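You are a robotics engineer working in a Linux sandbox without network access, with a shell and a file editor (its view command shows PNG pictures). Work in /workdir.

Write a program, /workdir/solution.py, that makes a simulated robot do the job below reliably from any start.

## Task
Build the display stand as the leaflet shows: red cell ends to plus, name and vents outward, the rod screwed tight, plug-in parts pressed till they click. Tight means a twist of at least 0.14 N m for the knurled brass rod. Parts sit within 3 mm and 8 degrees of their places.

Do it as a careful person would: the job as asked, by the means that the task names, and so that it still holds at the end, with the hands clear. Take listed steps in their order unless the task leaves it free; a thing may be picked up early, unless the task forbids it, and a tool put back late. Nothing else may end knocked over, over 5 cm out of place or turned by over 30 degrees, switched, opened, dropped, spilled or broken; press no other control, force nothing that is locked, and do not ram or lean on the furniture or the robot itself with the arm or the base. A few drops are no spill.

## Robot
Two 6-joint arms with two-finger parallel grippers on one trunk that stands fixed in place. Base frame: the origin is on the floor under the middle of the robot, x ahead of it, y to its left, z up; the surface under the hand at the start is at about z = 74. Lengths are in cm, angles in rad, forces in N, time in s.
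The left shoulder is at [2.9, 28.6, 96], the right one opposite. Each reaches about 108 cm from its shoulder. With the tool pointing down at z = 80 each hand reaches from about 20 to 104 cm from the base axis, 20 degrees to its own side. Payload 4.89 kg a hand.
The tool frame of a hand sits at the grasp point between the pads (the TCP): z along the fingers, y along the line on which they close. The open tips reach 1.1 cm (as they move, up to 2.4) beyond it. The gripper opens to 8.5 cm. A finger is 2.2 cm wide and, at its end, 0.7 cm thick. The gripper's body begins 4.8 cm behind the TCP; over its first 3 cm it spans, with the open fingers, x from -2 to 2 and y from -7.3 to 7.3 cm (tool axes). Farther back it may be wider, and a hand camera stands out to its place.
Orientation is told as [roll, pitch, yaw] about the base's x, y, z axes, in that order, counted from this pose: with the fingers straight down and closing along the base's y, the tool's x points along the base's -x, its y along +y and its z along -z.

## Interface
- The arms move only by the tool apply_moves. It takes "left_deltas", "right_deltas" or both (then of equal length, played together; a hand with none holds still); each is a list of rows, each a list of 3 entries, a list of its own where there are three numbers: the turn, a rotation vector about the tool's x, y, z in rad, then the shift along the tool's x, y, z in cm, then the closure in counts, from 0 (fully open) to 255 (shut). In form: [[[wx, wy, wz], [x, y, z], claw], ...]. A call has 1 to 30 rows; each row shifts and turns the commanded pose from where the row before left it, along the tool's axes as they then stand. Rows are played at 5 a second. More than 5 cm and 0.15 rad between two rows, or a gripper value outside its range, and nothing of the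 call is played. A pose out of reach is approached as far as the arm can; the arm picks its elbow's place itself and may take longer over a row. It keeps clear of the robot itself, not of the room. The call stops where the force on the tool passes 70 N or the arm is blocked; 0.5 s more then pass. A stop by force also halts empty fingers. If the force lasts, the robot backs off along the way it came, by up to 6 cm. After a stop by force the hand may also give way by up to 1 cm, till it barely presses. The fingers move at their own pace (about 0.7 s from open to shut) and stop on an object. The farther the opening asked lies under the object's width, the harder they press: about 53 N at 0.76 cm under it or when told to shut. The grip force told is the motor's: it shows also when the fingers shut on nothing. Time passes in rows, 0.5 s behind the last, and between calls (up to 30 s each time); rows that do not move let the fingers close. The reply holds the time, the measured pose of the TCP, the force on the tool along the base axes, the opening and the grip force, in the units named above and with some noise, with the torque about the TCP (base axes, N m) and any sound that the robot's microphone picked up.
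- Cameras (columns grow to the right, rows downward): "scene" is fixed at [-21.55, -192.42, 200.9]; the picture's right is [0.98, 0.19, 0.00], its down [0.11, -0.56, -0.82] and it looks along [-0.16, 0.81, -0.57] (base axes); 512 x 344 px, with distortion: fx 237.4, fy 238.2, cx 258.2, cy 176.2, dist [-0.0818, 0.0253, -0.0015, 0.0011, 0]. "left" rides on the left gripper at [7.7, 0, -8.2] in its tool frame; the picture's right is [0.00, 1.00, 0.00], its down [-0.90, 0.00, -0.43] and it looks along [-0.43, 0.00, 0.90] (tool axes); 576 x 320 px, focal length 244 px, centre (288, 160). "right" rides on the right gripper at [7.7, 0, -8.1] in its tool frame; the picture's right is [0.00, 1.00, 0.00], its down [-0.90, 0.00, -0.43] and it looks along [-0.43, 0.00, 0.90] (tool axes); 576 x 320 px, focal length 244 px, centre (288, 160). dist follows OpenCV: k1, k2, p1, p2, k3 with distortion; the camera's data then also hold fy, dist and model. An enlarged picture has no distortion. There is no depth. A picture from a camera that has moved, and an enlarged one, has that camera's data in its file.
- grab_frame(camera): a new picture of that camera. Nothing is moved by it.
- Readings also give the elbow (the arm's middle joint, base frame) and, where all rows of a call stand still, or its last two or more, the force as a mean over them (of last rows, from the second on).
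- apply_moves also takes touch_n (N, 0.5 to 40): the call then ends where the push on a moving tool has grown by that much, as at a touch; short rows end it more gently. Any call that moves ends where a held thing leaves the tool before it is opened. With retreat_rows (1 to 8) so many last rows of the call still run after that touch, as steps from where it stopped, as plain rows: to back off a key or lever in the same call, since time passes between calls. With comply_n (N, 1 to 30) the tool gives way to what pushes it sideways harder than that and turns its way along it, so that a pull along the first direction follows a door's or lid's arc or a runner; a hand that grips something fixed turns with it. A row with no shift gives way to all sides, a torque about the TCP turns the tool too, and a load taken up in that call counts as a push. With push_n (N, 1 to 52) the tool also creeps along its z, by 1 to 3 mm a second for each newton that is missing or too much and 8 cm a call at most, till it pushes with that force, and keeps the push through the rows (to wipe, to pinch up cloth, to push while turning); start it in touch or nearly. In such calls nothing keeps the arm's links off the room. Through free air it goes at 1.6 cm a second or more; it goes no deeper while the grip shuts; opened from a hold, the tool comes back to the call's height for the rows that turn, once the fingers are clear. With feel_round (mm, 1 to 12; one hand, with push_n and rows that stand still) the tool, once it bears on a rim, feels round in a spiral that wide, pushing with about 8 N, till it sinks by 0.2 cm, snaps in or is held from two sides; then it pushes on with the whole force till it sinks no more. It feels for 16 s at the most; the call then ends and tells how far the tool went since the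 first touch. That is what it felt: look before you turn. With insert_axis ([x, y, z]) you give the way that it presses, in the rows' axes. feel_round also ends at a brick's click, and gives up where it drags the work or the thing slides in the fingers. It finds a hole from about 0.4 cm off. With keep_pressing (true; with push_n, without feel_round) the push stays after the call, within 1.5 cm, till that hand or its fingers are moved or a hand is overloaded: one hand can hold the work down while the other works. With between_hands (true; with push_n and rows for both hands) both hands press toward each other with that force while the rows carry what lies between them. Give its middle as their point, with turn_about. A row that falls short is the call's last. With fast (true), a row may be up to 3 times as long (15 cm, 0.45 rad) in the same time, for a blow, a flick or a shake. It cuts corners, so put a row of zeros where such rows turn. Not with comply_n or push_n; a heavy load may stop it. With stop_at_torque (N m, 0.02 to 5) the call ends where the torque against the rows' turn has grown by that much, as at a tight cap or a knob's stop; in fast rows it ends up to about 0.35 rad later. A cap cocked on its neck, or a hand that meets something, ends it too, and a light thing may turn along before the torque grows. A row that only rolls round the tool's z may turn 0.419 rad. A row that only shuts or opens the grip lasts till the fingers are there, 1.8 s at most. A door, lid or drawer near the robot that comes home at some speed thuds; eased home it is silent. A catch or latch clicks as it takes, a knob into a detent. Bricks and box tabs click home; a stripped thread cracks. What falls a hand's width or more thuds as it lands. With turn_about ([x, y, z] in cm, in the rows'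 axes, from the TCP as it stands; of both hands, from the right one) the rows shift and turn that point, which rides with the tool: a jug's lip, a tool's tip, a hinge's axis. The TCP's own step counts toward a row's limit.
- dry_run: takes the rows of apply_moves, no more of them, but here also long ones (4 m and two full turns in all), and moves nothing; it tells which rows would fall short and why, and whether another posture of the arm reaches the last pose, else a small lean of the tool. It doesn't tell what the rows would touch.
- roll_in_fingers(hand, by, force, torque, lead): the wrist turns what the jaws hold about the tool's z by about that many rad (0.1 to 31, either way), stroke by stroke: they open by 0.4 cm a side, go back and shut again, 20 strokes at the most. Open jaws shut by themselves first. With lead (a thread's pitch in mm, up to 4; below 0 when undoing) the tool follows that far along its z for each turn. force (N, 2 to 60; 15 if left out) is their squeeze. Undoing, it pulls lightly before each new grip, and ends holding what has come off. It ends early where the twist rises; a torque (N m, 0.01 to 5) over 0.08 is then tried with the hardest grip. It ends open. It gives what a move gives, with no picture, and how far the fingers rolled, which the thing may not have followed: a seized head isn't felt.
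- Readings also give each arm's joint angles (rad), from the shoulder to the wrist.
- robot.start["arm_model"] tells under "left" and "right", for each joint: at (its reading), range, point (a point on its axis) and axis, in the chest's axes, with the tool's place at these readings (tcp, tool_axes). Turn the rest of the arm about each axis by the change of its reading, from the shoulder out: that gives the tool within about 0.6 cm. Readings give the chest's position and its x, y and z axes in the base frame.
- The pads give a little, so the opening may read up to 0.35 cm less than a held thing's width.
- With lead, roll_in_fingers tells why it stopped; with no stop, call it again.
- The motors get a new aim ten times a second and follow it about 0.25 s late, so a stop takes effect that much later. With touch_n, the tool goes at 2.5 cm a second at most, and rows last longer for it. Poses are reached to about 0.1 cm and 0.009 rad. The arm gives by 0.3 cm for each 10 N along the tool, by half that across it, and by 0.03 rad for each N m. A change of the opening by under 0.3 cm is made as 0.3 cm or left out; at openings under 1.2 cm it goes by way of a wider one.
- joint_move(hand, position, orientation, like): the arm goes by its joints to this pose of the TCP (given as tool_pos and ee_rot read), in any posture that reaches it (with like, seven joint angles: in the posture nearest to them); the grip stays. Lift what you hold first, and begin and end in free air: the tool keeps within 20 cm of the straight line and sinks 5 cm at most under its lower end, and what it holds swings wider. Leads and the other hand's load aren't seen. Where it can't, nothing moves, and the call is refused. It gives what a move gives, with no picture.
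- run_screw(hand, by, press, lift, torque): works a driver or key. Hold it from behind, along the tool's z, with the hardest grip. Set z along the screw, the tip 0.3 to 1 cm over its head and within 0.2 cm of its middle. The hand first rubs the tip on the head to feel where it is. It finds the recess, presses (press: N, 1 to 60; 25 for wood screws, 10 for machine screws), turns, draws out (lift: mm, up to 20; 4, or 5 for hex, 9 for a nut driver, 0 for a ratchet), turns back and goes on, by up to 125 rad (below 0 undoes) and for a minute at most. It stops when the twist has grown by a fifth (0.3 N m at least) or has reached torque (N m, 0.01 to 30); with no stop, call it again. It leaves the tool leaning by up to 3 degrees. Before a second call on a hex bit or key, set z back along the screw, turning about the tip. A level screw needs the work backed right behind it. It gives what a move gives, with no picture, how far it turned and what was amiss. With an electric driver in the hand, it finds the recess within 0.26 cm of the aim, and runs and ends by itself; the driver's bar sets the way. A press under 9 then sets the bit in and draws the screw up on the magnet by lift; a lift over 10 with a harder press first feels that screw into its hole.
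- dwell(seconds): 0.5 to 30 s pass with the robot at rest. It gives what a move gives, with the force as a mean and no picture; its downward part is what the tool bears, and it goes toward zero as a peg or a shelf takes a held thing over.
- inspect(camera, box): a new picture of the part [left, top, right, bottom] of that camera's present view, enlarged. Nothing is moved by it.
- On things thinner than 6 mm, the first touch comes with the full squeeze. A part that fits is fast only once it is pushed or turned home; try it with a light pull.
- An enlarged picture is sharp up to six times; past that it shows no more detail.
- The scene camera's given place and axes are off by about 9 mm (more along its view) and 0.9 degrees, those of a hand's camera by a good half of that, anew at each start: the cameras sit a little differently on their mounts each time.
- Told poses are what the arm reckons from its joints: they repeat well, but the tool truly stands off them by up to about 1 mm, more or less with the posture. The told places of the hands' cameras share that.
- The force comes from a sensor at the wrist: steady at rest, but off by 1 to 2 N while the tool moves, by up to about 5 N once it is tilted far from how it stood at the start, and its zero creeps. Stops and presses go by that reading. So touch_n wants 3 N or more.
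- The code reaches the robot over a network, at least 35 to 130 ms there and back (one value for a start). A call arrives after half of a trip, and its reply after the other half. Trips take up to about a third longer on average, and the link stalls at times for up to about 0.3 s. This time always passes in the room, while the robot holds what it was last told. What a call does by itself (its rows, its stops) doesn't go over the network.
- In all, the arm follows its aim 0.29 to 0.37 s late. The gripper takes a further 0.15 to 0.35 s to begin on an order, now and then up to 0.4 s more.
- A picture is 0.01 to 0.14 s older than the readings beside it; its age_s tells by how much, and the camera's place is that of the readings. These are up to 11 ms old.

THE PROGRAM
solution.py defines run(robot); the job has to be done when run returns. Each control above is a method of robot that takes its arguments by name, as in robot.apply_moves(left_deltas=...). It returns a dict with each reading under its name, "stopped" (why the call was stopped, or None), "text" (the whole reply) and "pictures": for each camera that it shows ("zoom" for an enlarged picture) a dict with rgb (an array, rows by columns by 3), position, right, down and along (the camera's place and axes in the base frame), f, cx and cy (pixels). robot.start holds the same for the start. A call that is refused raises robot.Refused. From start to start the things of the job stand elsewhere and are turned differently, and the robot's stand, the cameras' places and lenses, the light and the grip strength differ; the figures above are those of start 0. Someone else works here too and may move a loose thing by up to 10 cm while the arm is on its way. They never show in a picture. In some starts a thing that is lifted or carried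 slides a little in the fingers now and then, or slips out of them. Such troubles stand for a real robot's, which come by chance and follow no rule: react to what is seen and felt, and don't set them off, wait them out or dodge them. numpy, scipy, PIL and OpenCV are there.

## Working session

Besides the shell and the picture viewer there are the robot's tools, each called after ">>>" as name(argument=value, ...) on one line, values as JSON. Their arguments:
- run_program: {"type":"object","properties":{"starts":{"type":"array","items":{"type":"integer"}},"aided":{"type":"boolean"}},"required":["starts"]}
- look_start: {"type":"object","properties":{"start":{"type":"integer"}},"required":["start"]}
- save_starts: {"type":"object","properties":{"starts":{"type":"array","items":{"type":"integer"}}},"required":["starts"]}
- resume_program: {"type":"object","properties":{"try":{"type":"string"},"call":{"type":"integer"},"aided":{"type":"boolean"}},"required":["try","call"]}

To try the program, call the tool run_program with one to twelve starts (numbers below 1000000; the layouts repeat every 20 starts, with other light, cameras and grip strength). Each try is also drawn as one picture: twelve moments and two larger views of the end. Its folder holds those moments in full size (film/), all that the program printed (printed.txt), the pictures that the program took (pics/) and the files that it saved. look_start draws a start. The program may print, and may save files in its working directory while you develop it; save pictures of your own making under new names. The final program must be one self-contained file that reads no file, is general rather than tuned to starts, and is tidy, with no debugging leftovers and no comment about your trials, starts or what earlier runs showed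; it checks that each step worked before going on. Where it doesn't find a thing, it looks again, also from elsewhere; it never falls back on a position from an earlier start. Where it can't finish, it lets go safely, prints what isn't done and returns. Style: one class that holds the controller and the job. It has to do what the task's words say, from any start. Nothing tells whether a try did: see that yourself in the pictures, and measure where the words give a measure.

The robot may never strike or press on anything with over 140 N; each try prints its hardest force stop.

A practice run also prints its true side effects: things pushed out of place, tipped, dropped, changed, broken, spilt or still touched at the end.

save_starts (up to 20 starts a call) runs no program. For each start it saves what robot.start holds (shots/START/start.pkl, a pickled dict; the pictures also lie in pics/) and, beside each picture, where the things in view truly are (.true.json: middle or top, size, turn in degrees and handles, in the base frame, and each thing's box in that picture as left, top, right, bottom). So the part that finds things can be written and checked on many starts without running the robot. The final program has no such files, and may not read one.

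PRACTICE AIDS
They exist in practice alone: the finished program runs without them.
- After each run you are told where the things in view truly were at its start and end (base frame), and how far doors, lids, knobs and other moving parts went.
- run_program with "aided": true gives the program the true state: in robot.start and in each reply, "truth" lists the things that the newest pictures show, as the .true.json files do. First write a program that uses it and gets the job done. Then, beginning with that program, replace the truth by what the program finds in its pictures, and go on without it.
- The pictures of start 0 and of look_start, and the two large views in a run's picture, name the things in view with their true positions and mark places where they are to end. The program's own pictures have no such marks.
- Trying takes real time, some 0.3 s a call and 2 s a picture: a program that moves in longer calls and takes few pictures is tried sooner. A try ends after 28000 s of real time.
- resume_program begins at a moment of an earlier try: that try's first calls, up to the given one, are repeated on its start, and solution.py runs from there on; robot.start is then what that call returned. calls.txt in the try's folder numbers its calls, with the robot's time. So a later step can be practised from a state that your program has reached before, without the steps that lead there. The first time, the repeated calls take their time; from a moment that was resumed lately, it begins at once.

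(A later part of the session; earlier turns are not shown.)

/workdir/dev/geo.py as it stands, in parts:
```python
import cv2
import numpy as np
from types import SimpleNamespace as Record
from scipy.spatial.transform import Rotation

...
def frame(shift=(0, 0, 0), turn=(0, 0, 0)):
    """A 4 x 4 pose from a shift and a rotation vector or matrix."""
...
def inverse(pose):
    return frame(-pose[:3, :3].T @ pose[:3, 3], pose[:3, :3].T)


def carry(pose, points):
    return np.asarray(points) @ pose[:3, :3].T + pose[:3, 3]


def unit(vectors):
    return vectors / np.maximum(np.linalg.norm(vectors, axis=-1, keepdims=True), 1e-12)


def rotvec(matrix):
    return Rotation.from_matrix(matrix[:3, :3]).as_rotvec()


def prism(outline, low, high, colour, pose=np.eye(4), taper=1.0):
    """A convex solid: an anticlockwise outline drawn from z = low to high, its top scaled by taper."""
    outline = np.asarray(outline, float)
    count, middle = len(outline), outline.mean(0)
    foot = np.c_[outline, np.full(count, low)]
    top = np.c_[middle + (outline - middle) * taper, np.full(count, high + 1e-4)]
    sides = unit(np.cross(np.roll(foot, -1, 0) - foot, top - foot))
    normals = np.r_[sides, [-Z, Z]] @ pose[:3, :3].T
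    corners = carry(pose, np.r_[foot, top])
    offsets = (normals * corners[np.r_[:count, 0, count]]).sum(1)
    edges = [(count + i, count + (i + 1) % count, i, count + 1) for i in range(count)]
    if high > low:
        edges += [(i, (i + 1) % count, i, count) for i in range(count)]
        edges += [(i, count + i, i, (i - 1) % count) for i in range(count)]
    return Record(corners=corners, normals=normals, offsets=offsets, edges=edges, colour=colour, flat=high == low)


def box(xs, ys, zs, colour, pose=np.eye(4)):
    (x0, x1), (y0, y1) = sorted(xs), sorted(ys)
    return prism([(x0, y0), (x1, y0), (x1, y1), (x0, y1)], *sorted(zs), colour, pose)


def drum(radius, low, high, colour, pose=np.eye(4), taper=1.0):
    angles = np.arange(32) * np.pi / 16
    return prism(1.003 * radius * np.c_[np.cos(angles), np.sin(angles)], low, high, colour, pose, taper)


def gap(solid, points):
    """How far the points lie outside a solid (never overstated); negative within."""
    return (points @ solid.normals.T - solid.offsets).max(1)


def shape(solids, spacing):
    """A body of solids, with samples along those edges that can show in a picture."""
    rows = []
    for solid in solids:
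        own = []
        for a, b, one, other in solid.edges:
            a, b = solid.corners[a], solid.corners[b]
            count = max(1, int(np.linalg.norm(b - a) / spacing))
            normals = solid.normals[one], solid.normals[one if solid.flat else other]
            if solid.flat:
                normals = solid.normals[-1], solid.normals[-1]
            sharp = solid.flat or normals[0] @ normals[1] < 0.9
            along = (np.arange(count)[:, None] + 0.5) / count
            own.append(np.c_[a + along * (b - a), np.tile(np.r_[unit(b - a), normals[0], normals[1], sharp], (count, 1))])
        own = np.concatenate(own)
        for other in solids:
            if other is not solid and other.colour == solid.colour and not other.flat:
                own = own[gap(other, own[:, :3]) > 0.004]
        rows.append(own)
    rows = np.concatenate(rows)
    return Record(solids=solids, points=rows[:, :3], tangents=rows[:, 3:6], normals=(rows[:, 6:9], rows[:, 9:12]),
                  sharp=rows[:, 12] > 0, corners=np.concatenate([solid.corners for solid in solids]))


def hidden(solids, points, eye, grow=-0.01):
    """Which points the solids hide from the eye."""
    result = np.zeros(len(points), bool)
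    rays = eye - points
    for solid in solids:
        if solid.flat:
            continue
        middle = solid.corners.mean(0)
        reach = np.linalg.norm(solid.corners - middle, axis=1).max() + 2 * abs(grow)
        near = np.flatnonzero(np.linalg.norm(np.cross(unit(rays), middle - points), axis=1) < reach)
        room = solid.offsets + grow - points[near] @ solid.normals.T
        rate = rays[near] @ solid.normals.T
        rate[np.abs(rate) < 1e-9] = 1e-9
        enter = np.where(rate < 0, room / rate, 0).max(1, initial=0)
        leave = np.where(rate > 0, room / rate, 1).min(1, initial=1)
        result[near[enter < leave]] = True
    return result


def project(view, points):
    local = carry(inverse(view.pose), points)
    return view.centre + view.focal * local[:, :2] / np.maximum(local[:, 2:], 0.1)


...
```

View /workdir/pics/v.png

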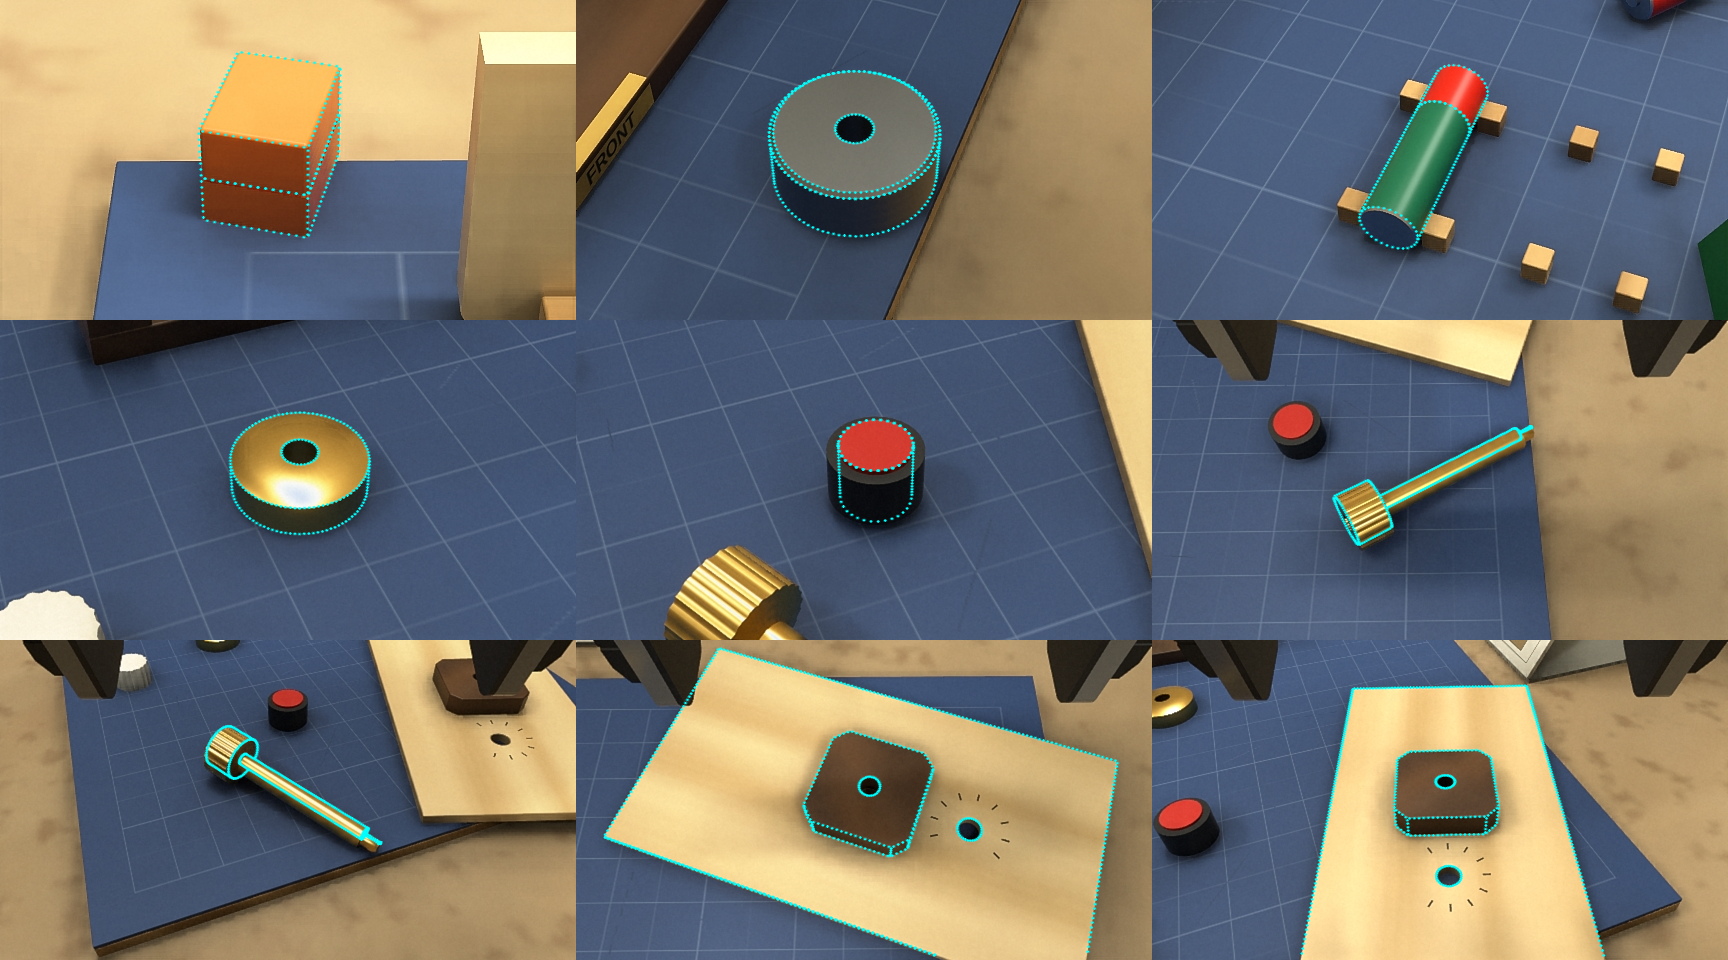

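```bash
cd /workdir
cd dev; python3 - <<'E'
s=open('geo.py').read()
a=s.index('def shape('); b=s.index('def hidden(')
new='''def skin(solid, spacing):
    """Samples of a solid's faces: rows of place, normal and area."""
    count = len(solid.corners) // 2
    foot, top = solid.corners[:count], solid.corners[count:]
    rows = []
    for i in range(0 if solid.flat else count):
        j = (i + 1) % count
        sizes = np.linalg.norm([foot[j] - foot[i], top[i] - foot[i]], axis=1)
        u, v = [grid.reshape(-1, 1) for grid in np.meshgrid(*[spread(size, spacing) for size in sizes])]
        points = (1 - v) * (foot[i] + u * (foot[j] - foot[i])) + v * (top[i] + u * (top[j] - top[i]))
        rows.append(np.c_[points, np.tile(np.r_[solid.normals[i], sizes.prod() / len(points)], (len(points), 1))])
    for cap, normal in [(top, solid.normals[-1]), (foot, solid.normals[-2])][:1 if solid.flat else 2]:
        axes = unit(np.array([cap[1] - cap[0], np.cross(normal, cap[1] - cap[0])]))
        flat = (cap - cap[0]) @ axes.T
        low, sizes = flat.min(0), np.ptp(flat, axis=0)
        grid = np.stack(np.meshgrid(*[spread(size, min(spacing, size / 3)) for size in sizes]), -1).reshape(-1, 2)
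        points = cap[0] + (low + grid * sizes) @ axes
        points = points[gap(solid, points) < 1e-3]
        rows.append(np.c_[points, np.tile(np.r_[normal, sizes.prod() / len(grid)], (len(points), 1))])
    return np.concatenate(rows)


def rims(solid, spacing):
    """Samples of a solid's edges: rows of place, tangent, the normals on both sides, and whether it is sharp."""
    rows = []
    for a, b, *faces in solid.edges:
        a, b = solid.corners[a], solid.corners[b]
        one, other = solid.normals[[-1, -1] if solid.flat else faces]
        points = a + spread(np.linalg.norm(b - a), spacing)[:, None] * (b - a)
        rows.append(np.c_[points, np.tile(np.r_[unit(b - a), one, other, solid.flat or one @ other < 0.9], (len(points), 1))])
    return np.concatenate(rows)


def spread(length, spacing):
    count = max(1, round(length / spacing))
    return (np.arange(count) + 0.5) / count


def shape(solids, spacing):
    """A body made of solids, with samples of the faces and edges that lie open."""
    faces, edges, colours = [], [], []
    for solid in solids:
        face, edge = skin(solid, 2 * spacing), rims(solid, spacing)
        for other in solids:
            if other is not solid:
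                face = face[gap(other, face[:, :3]) > 0.004] if not solid.flat else face
                if other.colour == solid.colour and not other.flat:
                    edge = edge[gap(other, edge[:, :3]) > 0.004]
        faces.append(face)
        edges.append(edge)
        colours += [solid.colour] * len(face)
    faces, edges = np.concatenate(faces), np.concatenate(edges)
    corners = np.concatenate([solid.corners for solid in solids])
    return Record(solids=solids, corners=corners, middle=(corners.min(0) + corners.max(0)) / 2,
                  skin=faces[:, :3], outward=faces[:, 3:6], areas=faces[:, 6], colours=np.array(colours),
                  points=edges[:, :3], tangents=edges[:, 3:6], normals=(edges[:, 6:9], edges[:, 9:12]),
                  sharp=edges[:, 12] > 0, cloud=np.r_[faces[:, :3], edges[edges[:, 12] > 0, :3][::2]])


'''
s=s[:a]+new+s[b:]
s=s.replace('''def prism(''','''def angle(axis, start, end):
    """The turn about an axis that takes one direction towards another."""
    return np.arctan2(axis @ np.cross(start, end), start @ end - (start @ axis) * (end @ axis))


def turned(axis, by):
    return cv2.Rodrigues(np.asarray(axis, float) * by)[0]


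def prism(''',1)
open('geo.py','w').write(s)
E
cat > models.py <<'E'


# The kit, in cm. The stand's frame lies under the middle of its floor, with the front at -x and the cells at +y.
# A part's frame lies under its middle as it stands when seated; a cell's lies in its middle, red end to -y.
BOARD = ((-13.5, 18.5), (-40.0, 40.0))
BOARD_THICK = 0.9
OPEN = 8.53
DOWN = np.diag([-1.0, 1.0, -1.0])
UNDER = frame(turn=np.pi * X)
ALONG = frame(turn=np.pi / 2 * X)


def stand_shape():
    solids = [box((-5.7, 5.7), (-10.5, 10.5), (0, 1), "brown"), box((-5.7, -5.2), (-2, 2), (1, 1), "wood"),
              box((-0.6, 0.6), (2.7, 3.9), (1, 1), "red"), box((-1.5, 1.5), (-8.6, -3.4), (1, 1.4), "black"),
              box((-0.6, 0.6), (-4.97, -4.42), (1.4, 2.05), "brass"), drum(0.39, 1, 8.75, "brass"),
              drum(0.35, 8.75, 9.03, "brass", taper=0.75)]
    post = [((4.4, 5.7), (9.2, 10.5)), ((5.145, 5.7), (8.7, 9.2)), ((3.9, 4.455), (8.7, 9.2)),
            ((3.9, 4.4), (9.945, 10.5)), ((3.9, 4.4), (9.2, 9.255))]
    for side in (-1, 1):
        solids += [box(side * np.array(xs), end * np.array(ys), (1, 5.4), "brown") for xs, ys in post for end in (-1, 1)]
        holder = frame((1.9 * side, 5.5, 0))
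        solids.append(box((-1.1, 1.1), (-2.9, 2.9), (1, 1.4), "black", holder))
        for end in (-1, 1):
            solids.append(box((-0.49, 0.49), (2.57 * end, 2.87 * end), (1.4, 2.5), "black", holder))
            solids += [box((0.78 * clip, 1.05 * clip), (1.6 * end, 2.2 * end), (1.4, 2.15), "black", holder) for clip in (-1, 1)]
    return shape(solids, 0.25)


def part_shapes():
    def hole(radius, height, y=0.0):
        return drum(radius, height, height, "black", frame((0, y, 0)))

    def bore(radius):
        return drum(radius, 0, 0, "black", UNDER)

    def panel(length):
        return shape([box((-0.3, 0.3), (-length / 2, length / 2), (0, 4.4), "wood")], 0.2)

    boss = [(2.4, -1.8), (2.4, 1.8), (1.8, 2.4), (-1.8, 2.4), (-2.4, 1.8), (-2.4, -1.8), (-1.8, -2.4), (1.8, -2.4)]
    shaft = frame((0, 1.3, 0))
    return {
        "weight": shape([drum(2.0, 0, 1.55, "grey"), hole(0.45, 1.55), bore(0.45)], 0.15),
        "cell": shape([drum(0.715, -2.5, 1.0, "green", ALONG), drum(0.715, 1.0, 2.37, "red", ALONG),
                       drum(0.25, 2.37, 2.5, "steel", ALONG)], 0.12),
        "dimmer": shape([box((-2, 2), (-2.8, 2.8), (0, 0.16), "green"), box((-0.9, 0.9), (0.4, 2.2), (0.16, 1.95), "steel"),
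                         drum(0.65, 1.95, 2.2, "brass", shaft), drum(0.44, 2.2, 4.6, "steel", shaft),
                         drum(0.29, 4.6, 5.35, "steel", shaft), box((-0.95, 0.95), (-2.55, -0.55), (0.16, 0.32), "black"),
                         box((-0.27, 0.27), (-2.0, -1.1), (0.32, 0.85), "brass"),
                         box((-0.62, 0.62), (-1.63, -0.97), (0, 0), "steel", UNDER)], 0.12),
        "relay": shape([box((-0.75, 0.75), (-0.95, 0.95), (0, 1.6), "orange"),
                        box((-0.32, 0.32), (-0.5, 0.5), (0, 0), "black", UNDER)], 0.08),
        "long panel": panel(18.2),
        "end panel": panel(8.7),
        "lid": shape([box((-5.7, 5.7), (-10.5, 10.5), (0, 0.6), "wood"), prism(boss, 0.6, 1.8, "brown"),
                      hole(0.46, 1.8), hole(0.53, 0.6, -4.7)], 0.25),
        "flange": shape([drum(1.7, 0, 0.9, "brass"), hole(0.45, 1.1), bore(0.45)], 0.12),
        "rod": shape([drum(1.28, 0, 1.6, "brass"), drum(0.5, 1.6, 9.0, "brass"), drum(0.3, 9.0, 9.75, "brass")], 0.15),
        "knob": shape([drum(1.16, 0, 1.6, "white"), bore(0.34)], 0.1),
        "head": shape([drum(1.2, 0, 1.7, "black"), drum(0.9, 1.7, 1.8, "red")], 0.1),
    }


def finger_reach(width):
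    """How far the finger tips stand beyond the TCP at an opening."""
    return np.sqrt(5.715 ** 2 - (width / 2 - 0.6) ** 2) - 3.265


@lru_cache(None)
def gripper(width):
    """The hand's solids in the tool frame: the pads first, then their backs, the links, the body and the camera."""
    half, tip = width / 2, finger_reach(width)
    profile = frame(turn=np.c_[Y, Z, X])
    link = np.array([(half + 0.1, tip - 3.75), (0.3, -8.2), (6.4 + 0.1 * half, -8.2), (6.4 + 0.15 * half, -6.3),
                     (half + 3.2, tip - 4.9), (half + 1.5, tip - 3.75)], np.float32)
    solids = [box((-1.1, 1.1), (side * half, side * (half + 0.67)), (tip - 3.75, tip), "black") for side in (-1, 1)]
    solids += [box((-0.8, 0.8), (side * half, side * (half + 1.35)), (tip - 3.75, tip - 0.6), "black") for side in (-1, 1)]
    solids += [prism(cv2.convexHull(link * np.float32([side, 1]))[:, 0], -2.0, 2.0, "black", profile) for side in (-1, 1)]
    return solids + [box((-2, 2), (-3, 3), (-10, -4.7), "black"), drum(4.1, -20, -9.6, "black"),
                     box((-5.9, -3), (-2, 2), (-12.6, -8.1), "black"), box((6.4, 10.3), (-2.2, 2.2), (-12.2, -8.1), "black"),
                     box((3, 7), (-1, 1), (-13, -10.3), "black")]
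E
sed -i 's/^import cv2$/from functools import lru_cache\nfrom types import SimpleNamespace as Record\n\nimport cv2/; 0,/^from types import SimpleNamespace as Record\nfrom scipy/s///' geo.py; python3 - <<'E'
s=open('geo.py').read()
s=s.replace("import numpy as np\nfrom types import SimpleNamespace as Record\n","import numpy as np\n")
open('geo.py','w').write(s)
E
head -12 geo.py
cat > ctrl.py <<'E'


class StandBuilder:
    """Controller and job: finds the kit's parts with the hand cameras and assembles the display stand."""

    def __init__(self, robot):
        self.robot, self.reply = robot, robot.start
        self.aim = {hand: self.tool(hand) for hand in HANDS}
        self.claw = {hand: 0 for hand in HANDS}
        self.arms = {hand: self.arm_geometry(hand) for hand in HANDS}
        self.lens = {hand: np.zeros(7) for hand in HANDS}
        self.mount = {hand: inverse(self.aim[hand]) @ self.told_camera(robot.start["pictures"][hand]) for hand in HANDS}

    # ---- Arms

    def tool(self, hand):
        turn = Rotation.from_euler("xyz", self.reply[hand + "_ee_rot"]).as_matrix()
        return frame(self.reply[hand + "_tool_pos"], turn @ DOWN)

    def width(self, hand):
        return self.reply[hand + "_width"]

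    def arm_geometry(self, hand):
        model = self.robot.start["arm_model"][hand]
        chest = frame(self.reply["chest position"], np.transpose(self.reply["chest axes"]))
        return Record(at=np.array(model["at"]), limits=np.array(model["range"]), points=carry(chest, model["point"]),
                      axes=unit(np.array(model["axis"]) @ chest[:3, :3].T), tool=self.tool(hand))

    def posture(self, hand, tool):
        """The joint angles and link corners with which an arm reaches a tool pose, or None."""
        arm = self.arms[hand]
        points, axes, pitch_axis = arm.points, arm.axes, arm.axes[1]
        length = (arm.tool[:3, 3] - points[5]) @ arm.tool[:3, 2]
        home, wrist = [pose[:3, 3] - length * pose[:3, 2] - points[0] for pose in (arm.tool, tool)]
        aside = home @ pitch_axis / np.hypot(*wrist[:2])
        if abs(aside) > 0.7:
            return None
        pan = angle(axes[0], pitch_axis, turned(Z, np.arccos(aside)) @ wrist)
        back = turned(axes[0], -pan)
        x, z = back @ tool[:3, 0], back @ tool[:3, 2]
        hinge = np.cross(pitch_axis, z) * np.sign(np.cross(pitch_axis, arm.tool[:3, 2]) @ axes[5])
        pitch = angle(pitch_axis, axes[5], hinge)
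        swing = turned(pitch_axis, pitch)
        second, first = [points[0] + back @ wrist + swing @ (points[i] - points[0] - home) for i in (5, 4)]
        upper, fore, span = [link - pitch_axis * (link @ pitch_axis)
                             for link in (points[3] - points[1], points[4] - points[3], first - points[1])]
        cosine = (span @ span - upper @ upper - fore @ fore) / (2 * np.sqrt((upper @ upper) * (fore @ fore)))
        if abs(cosine) > np.cos(LEAST_BEND):
            return None
        bend = np.arccos(cosine) - angle(pitch_axis, upper, fore)
        lift = angle(pitch_axis, upper + turned(pitch_axis, bend) @ fore, span)
        nod = angle(axes[5], arm.tool[:3, 2], swing.T @ z)
        roll = angle(axes[6], arm.tool[:3, 0], turned(axes[5], -nod) @ swing.T @ x)
        joints = arm.at + [pan, lift, 0, bend, (pitch - lift - bend) * (axes[4] @ pitch_axis), nod, roll]
        middle = arm.limits.mean(1)
        joints = middle + (joints - middle + np.pi) % (2 * np.pi) - np.pi
        margin = np.minimum(joints - arm.limits[:, 0], arm.limits[:, 1] - joints)
        if np.delete(margin, 2).min() < 0.1 or abs(np.sin(joints[5])) < 0.35:
            return None
        elbow = points[1] + turned(pitch_axis, lift) @ (points[3] - points[1])
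        corners = (np.array([elbow, first, second]) - points[0]) @ back
        return Record(joints=joints, corners=np.r_[corners, [wrist]] + points[0])

    def attitude(self, hand, joints):
        """The tool's axes at these joint angles."""
        arm = self.arms[hand]
        turn = np.eye(3)
        for axis, by in zip(arm.axes, joints - arm.at):
            turn = turn @ turned(axis, by)
        return turn @ arm.tool[:3, :3]

    def line(self, hand, start, end, stride=4.0):
        """Tool poses, one a row, along a straight line; the tool turns the way that its joints allow."""
        turn = rotvec(inverse(start) @ end)
        ends = [self.posture(hand, pose) for pose in (start, end)] if np.linalg.norm(turn) > 0.5 else [None]
        count = max(2, int(np.ceil(np.linalg.norm(end[:3, 3] - start[:3, 3]) / stride * 1.2)))
        while True:
            shares = np.arange(1, count + 1) / count
            shares -= 0.2 * np.sin(2 * np.pi * shares) / (2 * np.pi) * (1 + 3 * (count < 5))
            turns = [self.attitude(hand, ends[0].joints + share * (ends[1].joints - ends[0].joints)) if all(ends)
                     else start[:3, :3] @ turned(turn, share) for share in shares]
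            poses = [frame(start[:3, 3] + share * (end[:3, 3] - start[:3, 3]), turn)
                     for share, turn in zip(shares, turns)][:-1] + [end]
            largest = max(np.linalg.norm(rotvec(inverse(a) @ b)) for a, b in zip([start] + poses, poses))
            if largest < 0.145:
                return poses
            count = max(count + 1, int(count * largest / 0.145))

    def play(self, hand, poses, **options):
        """Play tool poses as rows. True if all of them were played."""
        for first in range(0, len(poses), 30):
            rows, start = [], self.aim[hand]
            for pose in poses[first:first + 30]:
                step = inverse(self.aim[hand]) @ pose
                rows.append([rotvec(step).tolist(), step[:3, 3].tolist(), self.claw[hand]])
                self.aim[hand] = pose
            self.reply = self.robot.apply_moves(**{hand + "_deltas": rows}, **options)
            if self.reply["stopped"]:
                self.aim[hand] = self.tool(hand)
                return False
        return True

    def move(self, hand, end, stride=4.0, **options):
        return self.play(hand, self.line(hand, self.aim[hand], end, stride) + [end], **options)

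    # ---- Pictures

    @staticmethod
    def told_camera(shot):
        left, _, right = np.linalg.svd(np.c_[shot["right"], shot["down"], shot["along"]])
        return frame(shot["position"], left @ right)

    def view(self, hand, shot):
        image = cv2.GaussianBlur(shot["rgb"].astype(np.float32), (0, 0), 0.8)
        view = Record(hand=hand, image=image, told=self.told_camera(shot), told_focal=shot["f"], width=self.width(hand),
                      centre=np.array([shot["cx"], shot["cy"]]), grain=1.5)
        view.tool = view.told @ inverse(self.mount[hand])
        self.correct(view, self.lens[hand])
        return view

    @staticmethod
    def correct(view, lens):
        view.pose, view.focal = view.told @ frame(lens[:3], lens[3:6]), view.told_focal * (1 + lens[6])

    def camera(self, hand, tool):
        """What a hand's camera would be at a tool pose."""
        shot = self.robot.start["pictures"][hand]
        view = Record(told=tool @ self.mount[hand], told_focal=shot["f"], centre=np.array([shot["cx"], shot["cy"]]),
                      size=np.array(shot["rgb"].shape[1::-1]))
        self.correct(view, self.lens[hand])
        return view

    def enlarged(self, hand, middle, zoom):
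        size = self.camera(hand, self.aim[hand]).size
        half = size / 2 / zoom
        middle = np.clip(middle, half, size - half)
        return self.robot.inspect(camera=hand, box=np.r_[middle - half, middle + half].tolist())["pictures"]["zoom"]

    def close_up(self, hand, points, margin=12):
        """An enlarged picture that holds the given points."""
        camera = self.camera(hand, self.tool(hand))
        pixels = np.clip(project(camera, points), 0, camera.size)
        zoom = np.clip((camera.size / (np.ptp(pixels, axis=0) + 2 * margin)).min(), 1.05, 5)
        return self.view(hand, self.enlarged(hand, (pixels.min(0) + pixels.max(0)) / 2, zoom))

    def panorama(self, hand):
        """The camera's whole view at twice its size, put together from four enlarged pictures."""
        size = self.camera(hand, self.aim[hand]).size
        tiles = [[self.enlarged(hand, size * [column, row], 2) for column in (0.25, 0.75)] for row in (0.25, 0.75)]
        return self.view(hand, {**tiles[0][0], "rgb": np.vstack([np.hstack([tile["rgb"] for tile in row]) for row in tiles])})
E
cat > collect.py <<'E'

    def shoot(self, hand, point, azimuth, slant, distance, yaw=0., pitch=0.):
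        eye = point + distance * np.array([np.sin(slant) * np.cos(azimuth), np.sin(slant) * np.sin(azimuth), np.cos(slant)])
        turn = turned(Z, yaw) @ turned(Y, pitch) @ DOWN
        tool = frame(eye - turn @ self.mount[hand][:3, 3], turn)
        if not self.posture(hand, tool): return False
        self.move(hand, tool)
        p=self.posture(hand,self.tool(hand))
        if p: self.ikerr=max(getattr(self,'ikerr',0),np.abs(p.joints-self.reply[hand+'_joint angles']).max())
        return True

HANDS=("left","right"); LEAST_BEND=0.3
import pickle,time
def run(robot):
    b=StandBuilder(robot); out={'start':{h:robot.start['pictures'][h] for h in HANDS},'mount':b.mount,'views':[]}
    truth={}
    def note(r):
        for t in r['truth']['things'] if isinstance(r['truth'],dict) else r['truth']:
            truth[(t['name'],tuple(t['centre']))]=t
    note(robot.start)
    insp=robot.inspect
    def keep(tag,v):
        out['views'].append((tag,v.hand,v.told,v.told_focal,v.centre,v.width,b.lastrgb))
    ov=b.view
    def view(hand,shot): b.lastrgb=shot['rgb']; return ov(hand,shot)
    b.view=view
    F=np.array([t for t in truth.values() if t['name']=='stand floor'][0]['centre'])*[1,1,0]+[0,0,74.9]
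    out['F']=F
    stand=stand_shape()
    park={h:frame([42,s*48,108],DOWN) for h,s in zip(HANDS,(1,-1))}
    for h,s in zip(HANDS,(1,-1)):
        b.shoot(h,F+[-7,s*25,0],0,0,45,0,0.44) or print('no survey')
        keep('survey',b.panorama(h)); note(robot.grab_frame(camera=h))
        b.move(h,park[h])
    for h,s in zip(HANDS,(1,-1)):
        for yaw,pitch,slant in [(0,0.4,0.05),(-s*1.3,-0.1,0.5),(0,-0.35,0.75),(s*1.3,0,0.45)]:
            if b.shoot(h,F+[0,0,2],yaw+np.pi,slant,27,yaw,pitch): keep('cal',b.close_up(h,stand.corners+F))
            else: print('no cal',h,yaw,pitch)
        for t in list(truth.values()):
            P=np.array(t['centre'])
            if t['name'] in('stand floor','blue project board','blue t-shirt','stand leaflet') or 'panel' in t['name']: continue
            if (P[1]>F[1])!=(s>0): continue
            r=max(t['size'])/2+.5
            for az in (np.pi-1.0,np.pi+1.0):
                if b.shoot(h,P,az,0.45,25+r*.5): keep((t['name'],tuple(P)),b.close_up(h,P+r*np.array([X,-X,Y,-Y]),6))
                else: print('no look',t['name'])
        b.move(h,park[h])
    out['truth']=list(truth.values())
    print(len(truth),'things; ik err',b.ikerr)
    pickle.dump(out,open('data.pkl','wb'))
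E
cat geo.py models.py ctrl.py collect.py > ../solution.py; cd ..; python3 -c "
import solution as s,time
t=time.time();a=s.stand_shape();p=s.part_shapes();print(time.time()-t,len(a.skin),len(a.points),{k:(len(v.skin),len(v.points)) for k,v in p.items()}); s.gripper(2.0)"
```

```text
from functools import lru_cache
from types import SimpleNamespace as Record

import cv2
import numpy as np
from scipy.spatial.transform import Rotation

X, Y, Z = np.eye(3)


def frame(shift=(0, 0, 0), turn=(0, 0, 0)):
    """A 4 x 4 pose from a shift and a rotation vector or matrix."""
0.1334848403930664 3918 3080 {'weight': (434, 576), 'cell': (773, 1504), 'dimmer': (1599, 1790), 'relay': (642, 292), 'long panel': (1282, 464), 'end panel': (638, 272), 'lid': (2154, 768), 'flange': (452, 512), 'rod': (1202, 2272), 'knob': (477, 672), 'head': (545, 832)}
```

>>> run_program(starts=[2,6,14], aided=true)

```text
start 2: the program crashed; ended at 87 s after 64 calls; force stops 0; side effects: none; picture: runs/008_start2/film.png
truly, at the start (base frame, cm): ballast weight middle [45.6, -5.3, 74.8], turned 47.0 degrees; name panel middle [72.0, 22.5, 77.1], turned -90.0 degrees; vent panel middle [77.0, 22.5, 77.1], turned -90.0 degrees; end panel middle [82.0, 28.0, 77.1], turned -90.0 degrees; end panel middle [82.0, 16.5, 77.1], turned -90.0 degrees; stand lid middle [76.5, -29.5, 75.8], turned -90.0 degrees; brass flange middle [65.0, -20.0, 75.4], turned -90.0 degrees; green cell middle [63.6, 15.5, 75.6], turned 43.0 degrees; green cell middle [47.0, 20.5, 74.7], turned -26.0 degrees; dimmer board middle [63.8, 28.5, 76.0], turned 38.0 degrees; orange relay middle [75.3, 34.3, 75.7], turned -129.0 degrees; knurled brass rod middle [65.0, -27.0, 79.8], turned -90.0 degrees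; padded rod head middle [66.7, -38.8, 75.8], turned -113.0 degrees; dimmer knob middle [45.5, -19.3, 74.8], turned 123.0 degrees; stand floor middle [67.0, -3.0, 79.4], turned -90.0 degrees; blue project board middle [69.5, -3.0, 74.9], turned -90.0 degrees
truly, at the end (base frame, cm): ballast weight middle [45.6, -5.3, 74.8], turned 47.0 degrees; name panel middle [72.0, 22.5, 77.1], turned -90.0 degrees; vent panel middle [77.0, 22.5, 77.1], turned -90.0 degrees; end panel middle [82.0, 28.0, 77.1], turned -90.0 degrees; end panel middle [82.0, 16.5, 77.1], turned -90.0 degrees; stand lid middle [76.5, -29.5, 75.8], turned -90.0 degrees; brass flange middle [65.0, -20.0, 75.4], turned -90.0 degrees; green cell middle [63.6, 15.5, 75.6], turned 43.0 degrees; green cell middle [47.0, 20.5, 74.7], turned -26.0 degrees; dimmer board middle [63.8, 28.5, 76.0], turned 38.0 degrees; orange relay middle [75.3, 34.3, 75.7], turned -129.0 degrees; knurled brass rod middle [65.0, -27.0, 79.8], turned -90.0 degrees; padded rod head middle [66.7, -38.8, 75.8], turned -113.0 degrees; dimmer knob middle [45.5, -19.3, 74.8], turned 123.0 degrees; stand floor middle [67.0, -3.0, 79.4], turned -90.0 degrees; blue project board middle [69.5, -3.0, 74.9], turned -90.0 degrees
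Traceback (most recent call last):
  File "solution.py", line 471, in run
    if b.shoot(h,P,az,0.45,25+r*.5): keep((t['name'],tuple(P)),b.close_up(h,P+r*np.array([X,-X,Y,-Y]),6))
       ~~~~~~~^^^^^^^^^^^^^^^^^^^^^
  File "solution.py", line 433, in shoot
    self.move(hand, tool)
    ~~~~~~~~~^^^^^^^^^^^^
  File "solution.py", line 380, in move
    return self.play(hand, self.line(hand, self.aim[hand], end, stride) + [end], **options)
           ~~~~~~~~~^^^^^^^^^^^^^^^^^^^^^^^^^^^^^^^^^^^^^^^^^^^^^^^^^^^^^^^^^^^^^^^^^^^^^^^
  File "solution.py", line 373, in play
    self.reply = self.robot.apply_moves(**{hand + "_deltas": rows}, **options)
                 ~~~~~~~~~~~~~~~~~~~~~~^^^^^^^^^^^^^^^^^^^^^^^^^^^^^^^^^^^^^^^
Refused: row 2 steps farther than a row can; nothing moved

start 6: the program ran to its end; ended at 91 s after 68 calls; force stops 0; side effects: none; picture: runs/008_start6/film.png
truly, at the start (base frame, cm): ballast weight middle [60.8, -6.9, 75.7], turned -70.0 degrees; name panel middle [77.0, 27.5, 77.1], turned -90.0 degrees; vent panel middle [82.0, 27.5, 77.1], turned -90.0 degrees; end panel middle [87.0, 33.0, 77.1], turned -90.0 degrees; end panel middle [87.0, 21.5, 77.1], turned -90.0 degrees; stand lid middle [81.5, -24.5, 75.8], turned -90.0 degrees; brass flange middle [70.0, -15.0, 75.4], turned -90.0 degrees; green cell middle [69.3, 17.4, 75.6], turned 6.0 degrees; green cell middle [47.7, 21.1, 74.7], turned 17.0 degrees; dimmer board middle [61.1, 35.6, 76.0], turned -166.0 degrees; orange relay middle [75.9, 40.7, 75.7], turned 77.0 degrees; knurled brass rod middle [72.5, -33.8, 75.8], turned -111.0 degrees; padded rod head middle [71.6, -23.0, 75.8], turned -115.0 degrees; stand floor middle [72.0, 2.0, 79.4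], turned -90.0 degrees; blue project board middle [74.5, 2.0, 74.9], turned -90.0 degrees
truly, at the end (base frame, cm): ballast weight middle [60.8, -6.9, 75.7], turned -70.0 degrees; name panel middle [77.0, 27.5, 77.1], turned -90.0 degrees; vent panel middle [82.0, 27.5, 77.1], turned -90.0 degrees; end panel middle [87.0, 33.0, 77.1], turned -90.0 degrees; end panel middle [87.0, 21.5, 77.1], turned -90.0 degrees; stand lid middle [81.5, -24.5, 75.8], turned -90.0 degrees; brass flange middle [70.0, -15.0, 75.4], turned -90.0 degrees; green cell middle [69.3, 17.4, 75.6], turned 6.0 degrees; green cell middle [47.7, 21.1, 74.7], turned 17.0 degrees; dimmer board middle [61.1, 35.6, 76.0], turned -166.0 degrees; orange relay middle [75.9, 40.7, 75.7], turned 77.0 degrees; knurled brass rod middle [72.5, -33.8, 75.8], turned -111.0 degrees; padded rod head middle [71.6, -23.0, 75.8], turned -115.0 degrees; dimmer knob middle [44.1, -20.5, 74.8], turned -163.0 degrees
no cal left 0 0.4
no cal right 0 0.4
16 things; ik err 0.002519106491223777

start 14: the program ran to its end; ended at 100 s after 72 calls; force stops 0; side effects: none; picture: runs/008_start14/film.png
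truly, at the start (base frame, cm): ballast weight middle [60.0, 13.3, 75.7], turned -66.0 degrees; name panel middle [72.0, 22.5, 77.1], turned -90.0 degrees; vent panel middle [77.0, 22.5, 77.1], turned -90.0 degrees; end panel middle [82.0, 28.0, 77.1], turned -90.0 degrees; end panel middle [82.0, 16.5, 77.1], turned -90.0 degrees; stand lid middle [77.4, -34.5, 75.8], turned -85.0 degrees; brass flange middle [65.0, -20.0, 75.4], turned -90.0 degrees; green cell middle [54.0, 21.2, 75.6], turned 26.0 degrees; green cell middle [42.1, 22.0, 74.7], turned 51.0 degrees; dimmer board middle [53.9, 31.0, 75.9], turned 105.0 degrees; orange relay middle [72.6, 35.2, 75.7], turned -133.0 degrees; knurled brass rod middle [67.3, -43.0, 75.4], turned -104.0 degrees; padded rod head middle [65.9, -25.6, 75.8], turned 97.0 degrees; dimmer knob middle [46.8, -16.6, 74.8], turned -5.0 degrees; stand floor middle [67.0, -3.0, 79.4], turned -90.0 degrees; blue project board middle [69.5, -3.0, 74.9], turned -90.0 degrees
truly, at the end (base frame, cm): ballast weight middle [60.0, 13.3, 75.7], turned -66.0 degrees; name panel middle [72.0, 22.5, 77.1], turned -90.0 degrees; vent panel middle [77.0, 22.5, 77.1], turned -90.0 degrees; end panel middle [82.0, 28.0, 77.1], turned -90.0 degrees; end panel middle [82.0, 16.5, 77.1], turned -90.0 degrees; stand lid middle [77.4, -34.5, 75.8], turned -85.0 degrees; brass flange middle [65.0, -20.0, 75.4], turned -90.0 degrees; green cell middle [54.0, 21.2, 75.6], turned 26.0 degrees; green cell middle [42.1, 22.0, 74.7], turned 51.0 degrees; dimmer board middle [53.9, 31.0, 75.9], turned 105.0 degrees; orange relay middle [72.6, 35.2, 75.7], turned -133.0 degrees; knurled brass rod middle [67.3, -43.0, 75.4], turned -104.0 degrees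; padded rod head middle [65.9, -25.6, 75.8], turned 97.0 degrees; dimmer knob middle [46.8, -16.6, 74.8], turned -5.0 degrees
16 things; ik err 0.003125610686536273
```

```bash
cd /workdir; ls runs; du -sh runs; df -h . | tail -1
```

```text
002_start1
003_start0
004_start0
005_start0
006_start0
007_start0
008_start14
008_start2
008_start6
235M	runs
/dev/vda        252G  1.7G   80G   2% /
```

```bash
cd /workdir; ls; ls dev runs; wc -l dev/*.py
```

```text
dev
explib.py
main1.py
main2.py
main3.py
mont.py
pics
runs
shots
solution.py
start0
tab.py
dev:
cam0.pkl
collect.py
ctrl.py
geo.py
models.py
off.py
t1.py
t2.py
t3.py
t4.py

runs:
002_start1
003_start0
004_start0
005_start0
006_start0
007_start0
008_start14
008_start2
008_start6
   50 dev/collect.py
  150 dev/ctrl.py
  195 dev/geo.py
   81 dev/models.py
   95 dev/off.py
   29 dev/t1.py
   30 dev/t2.py
   29 dev/t3.py
   34 dev/t4.py
  693 total
```

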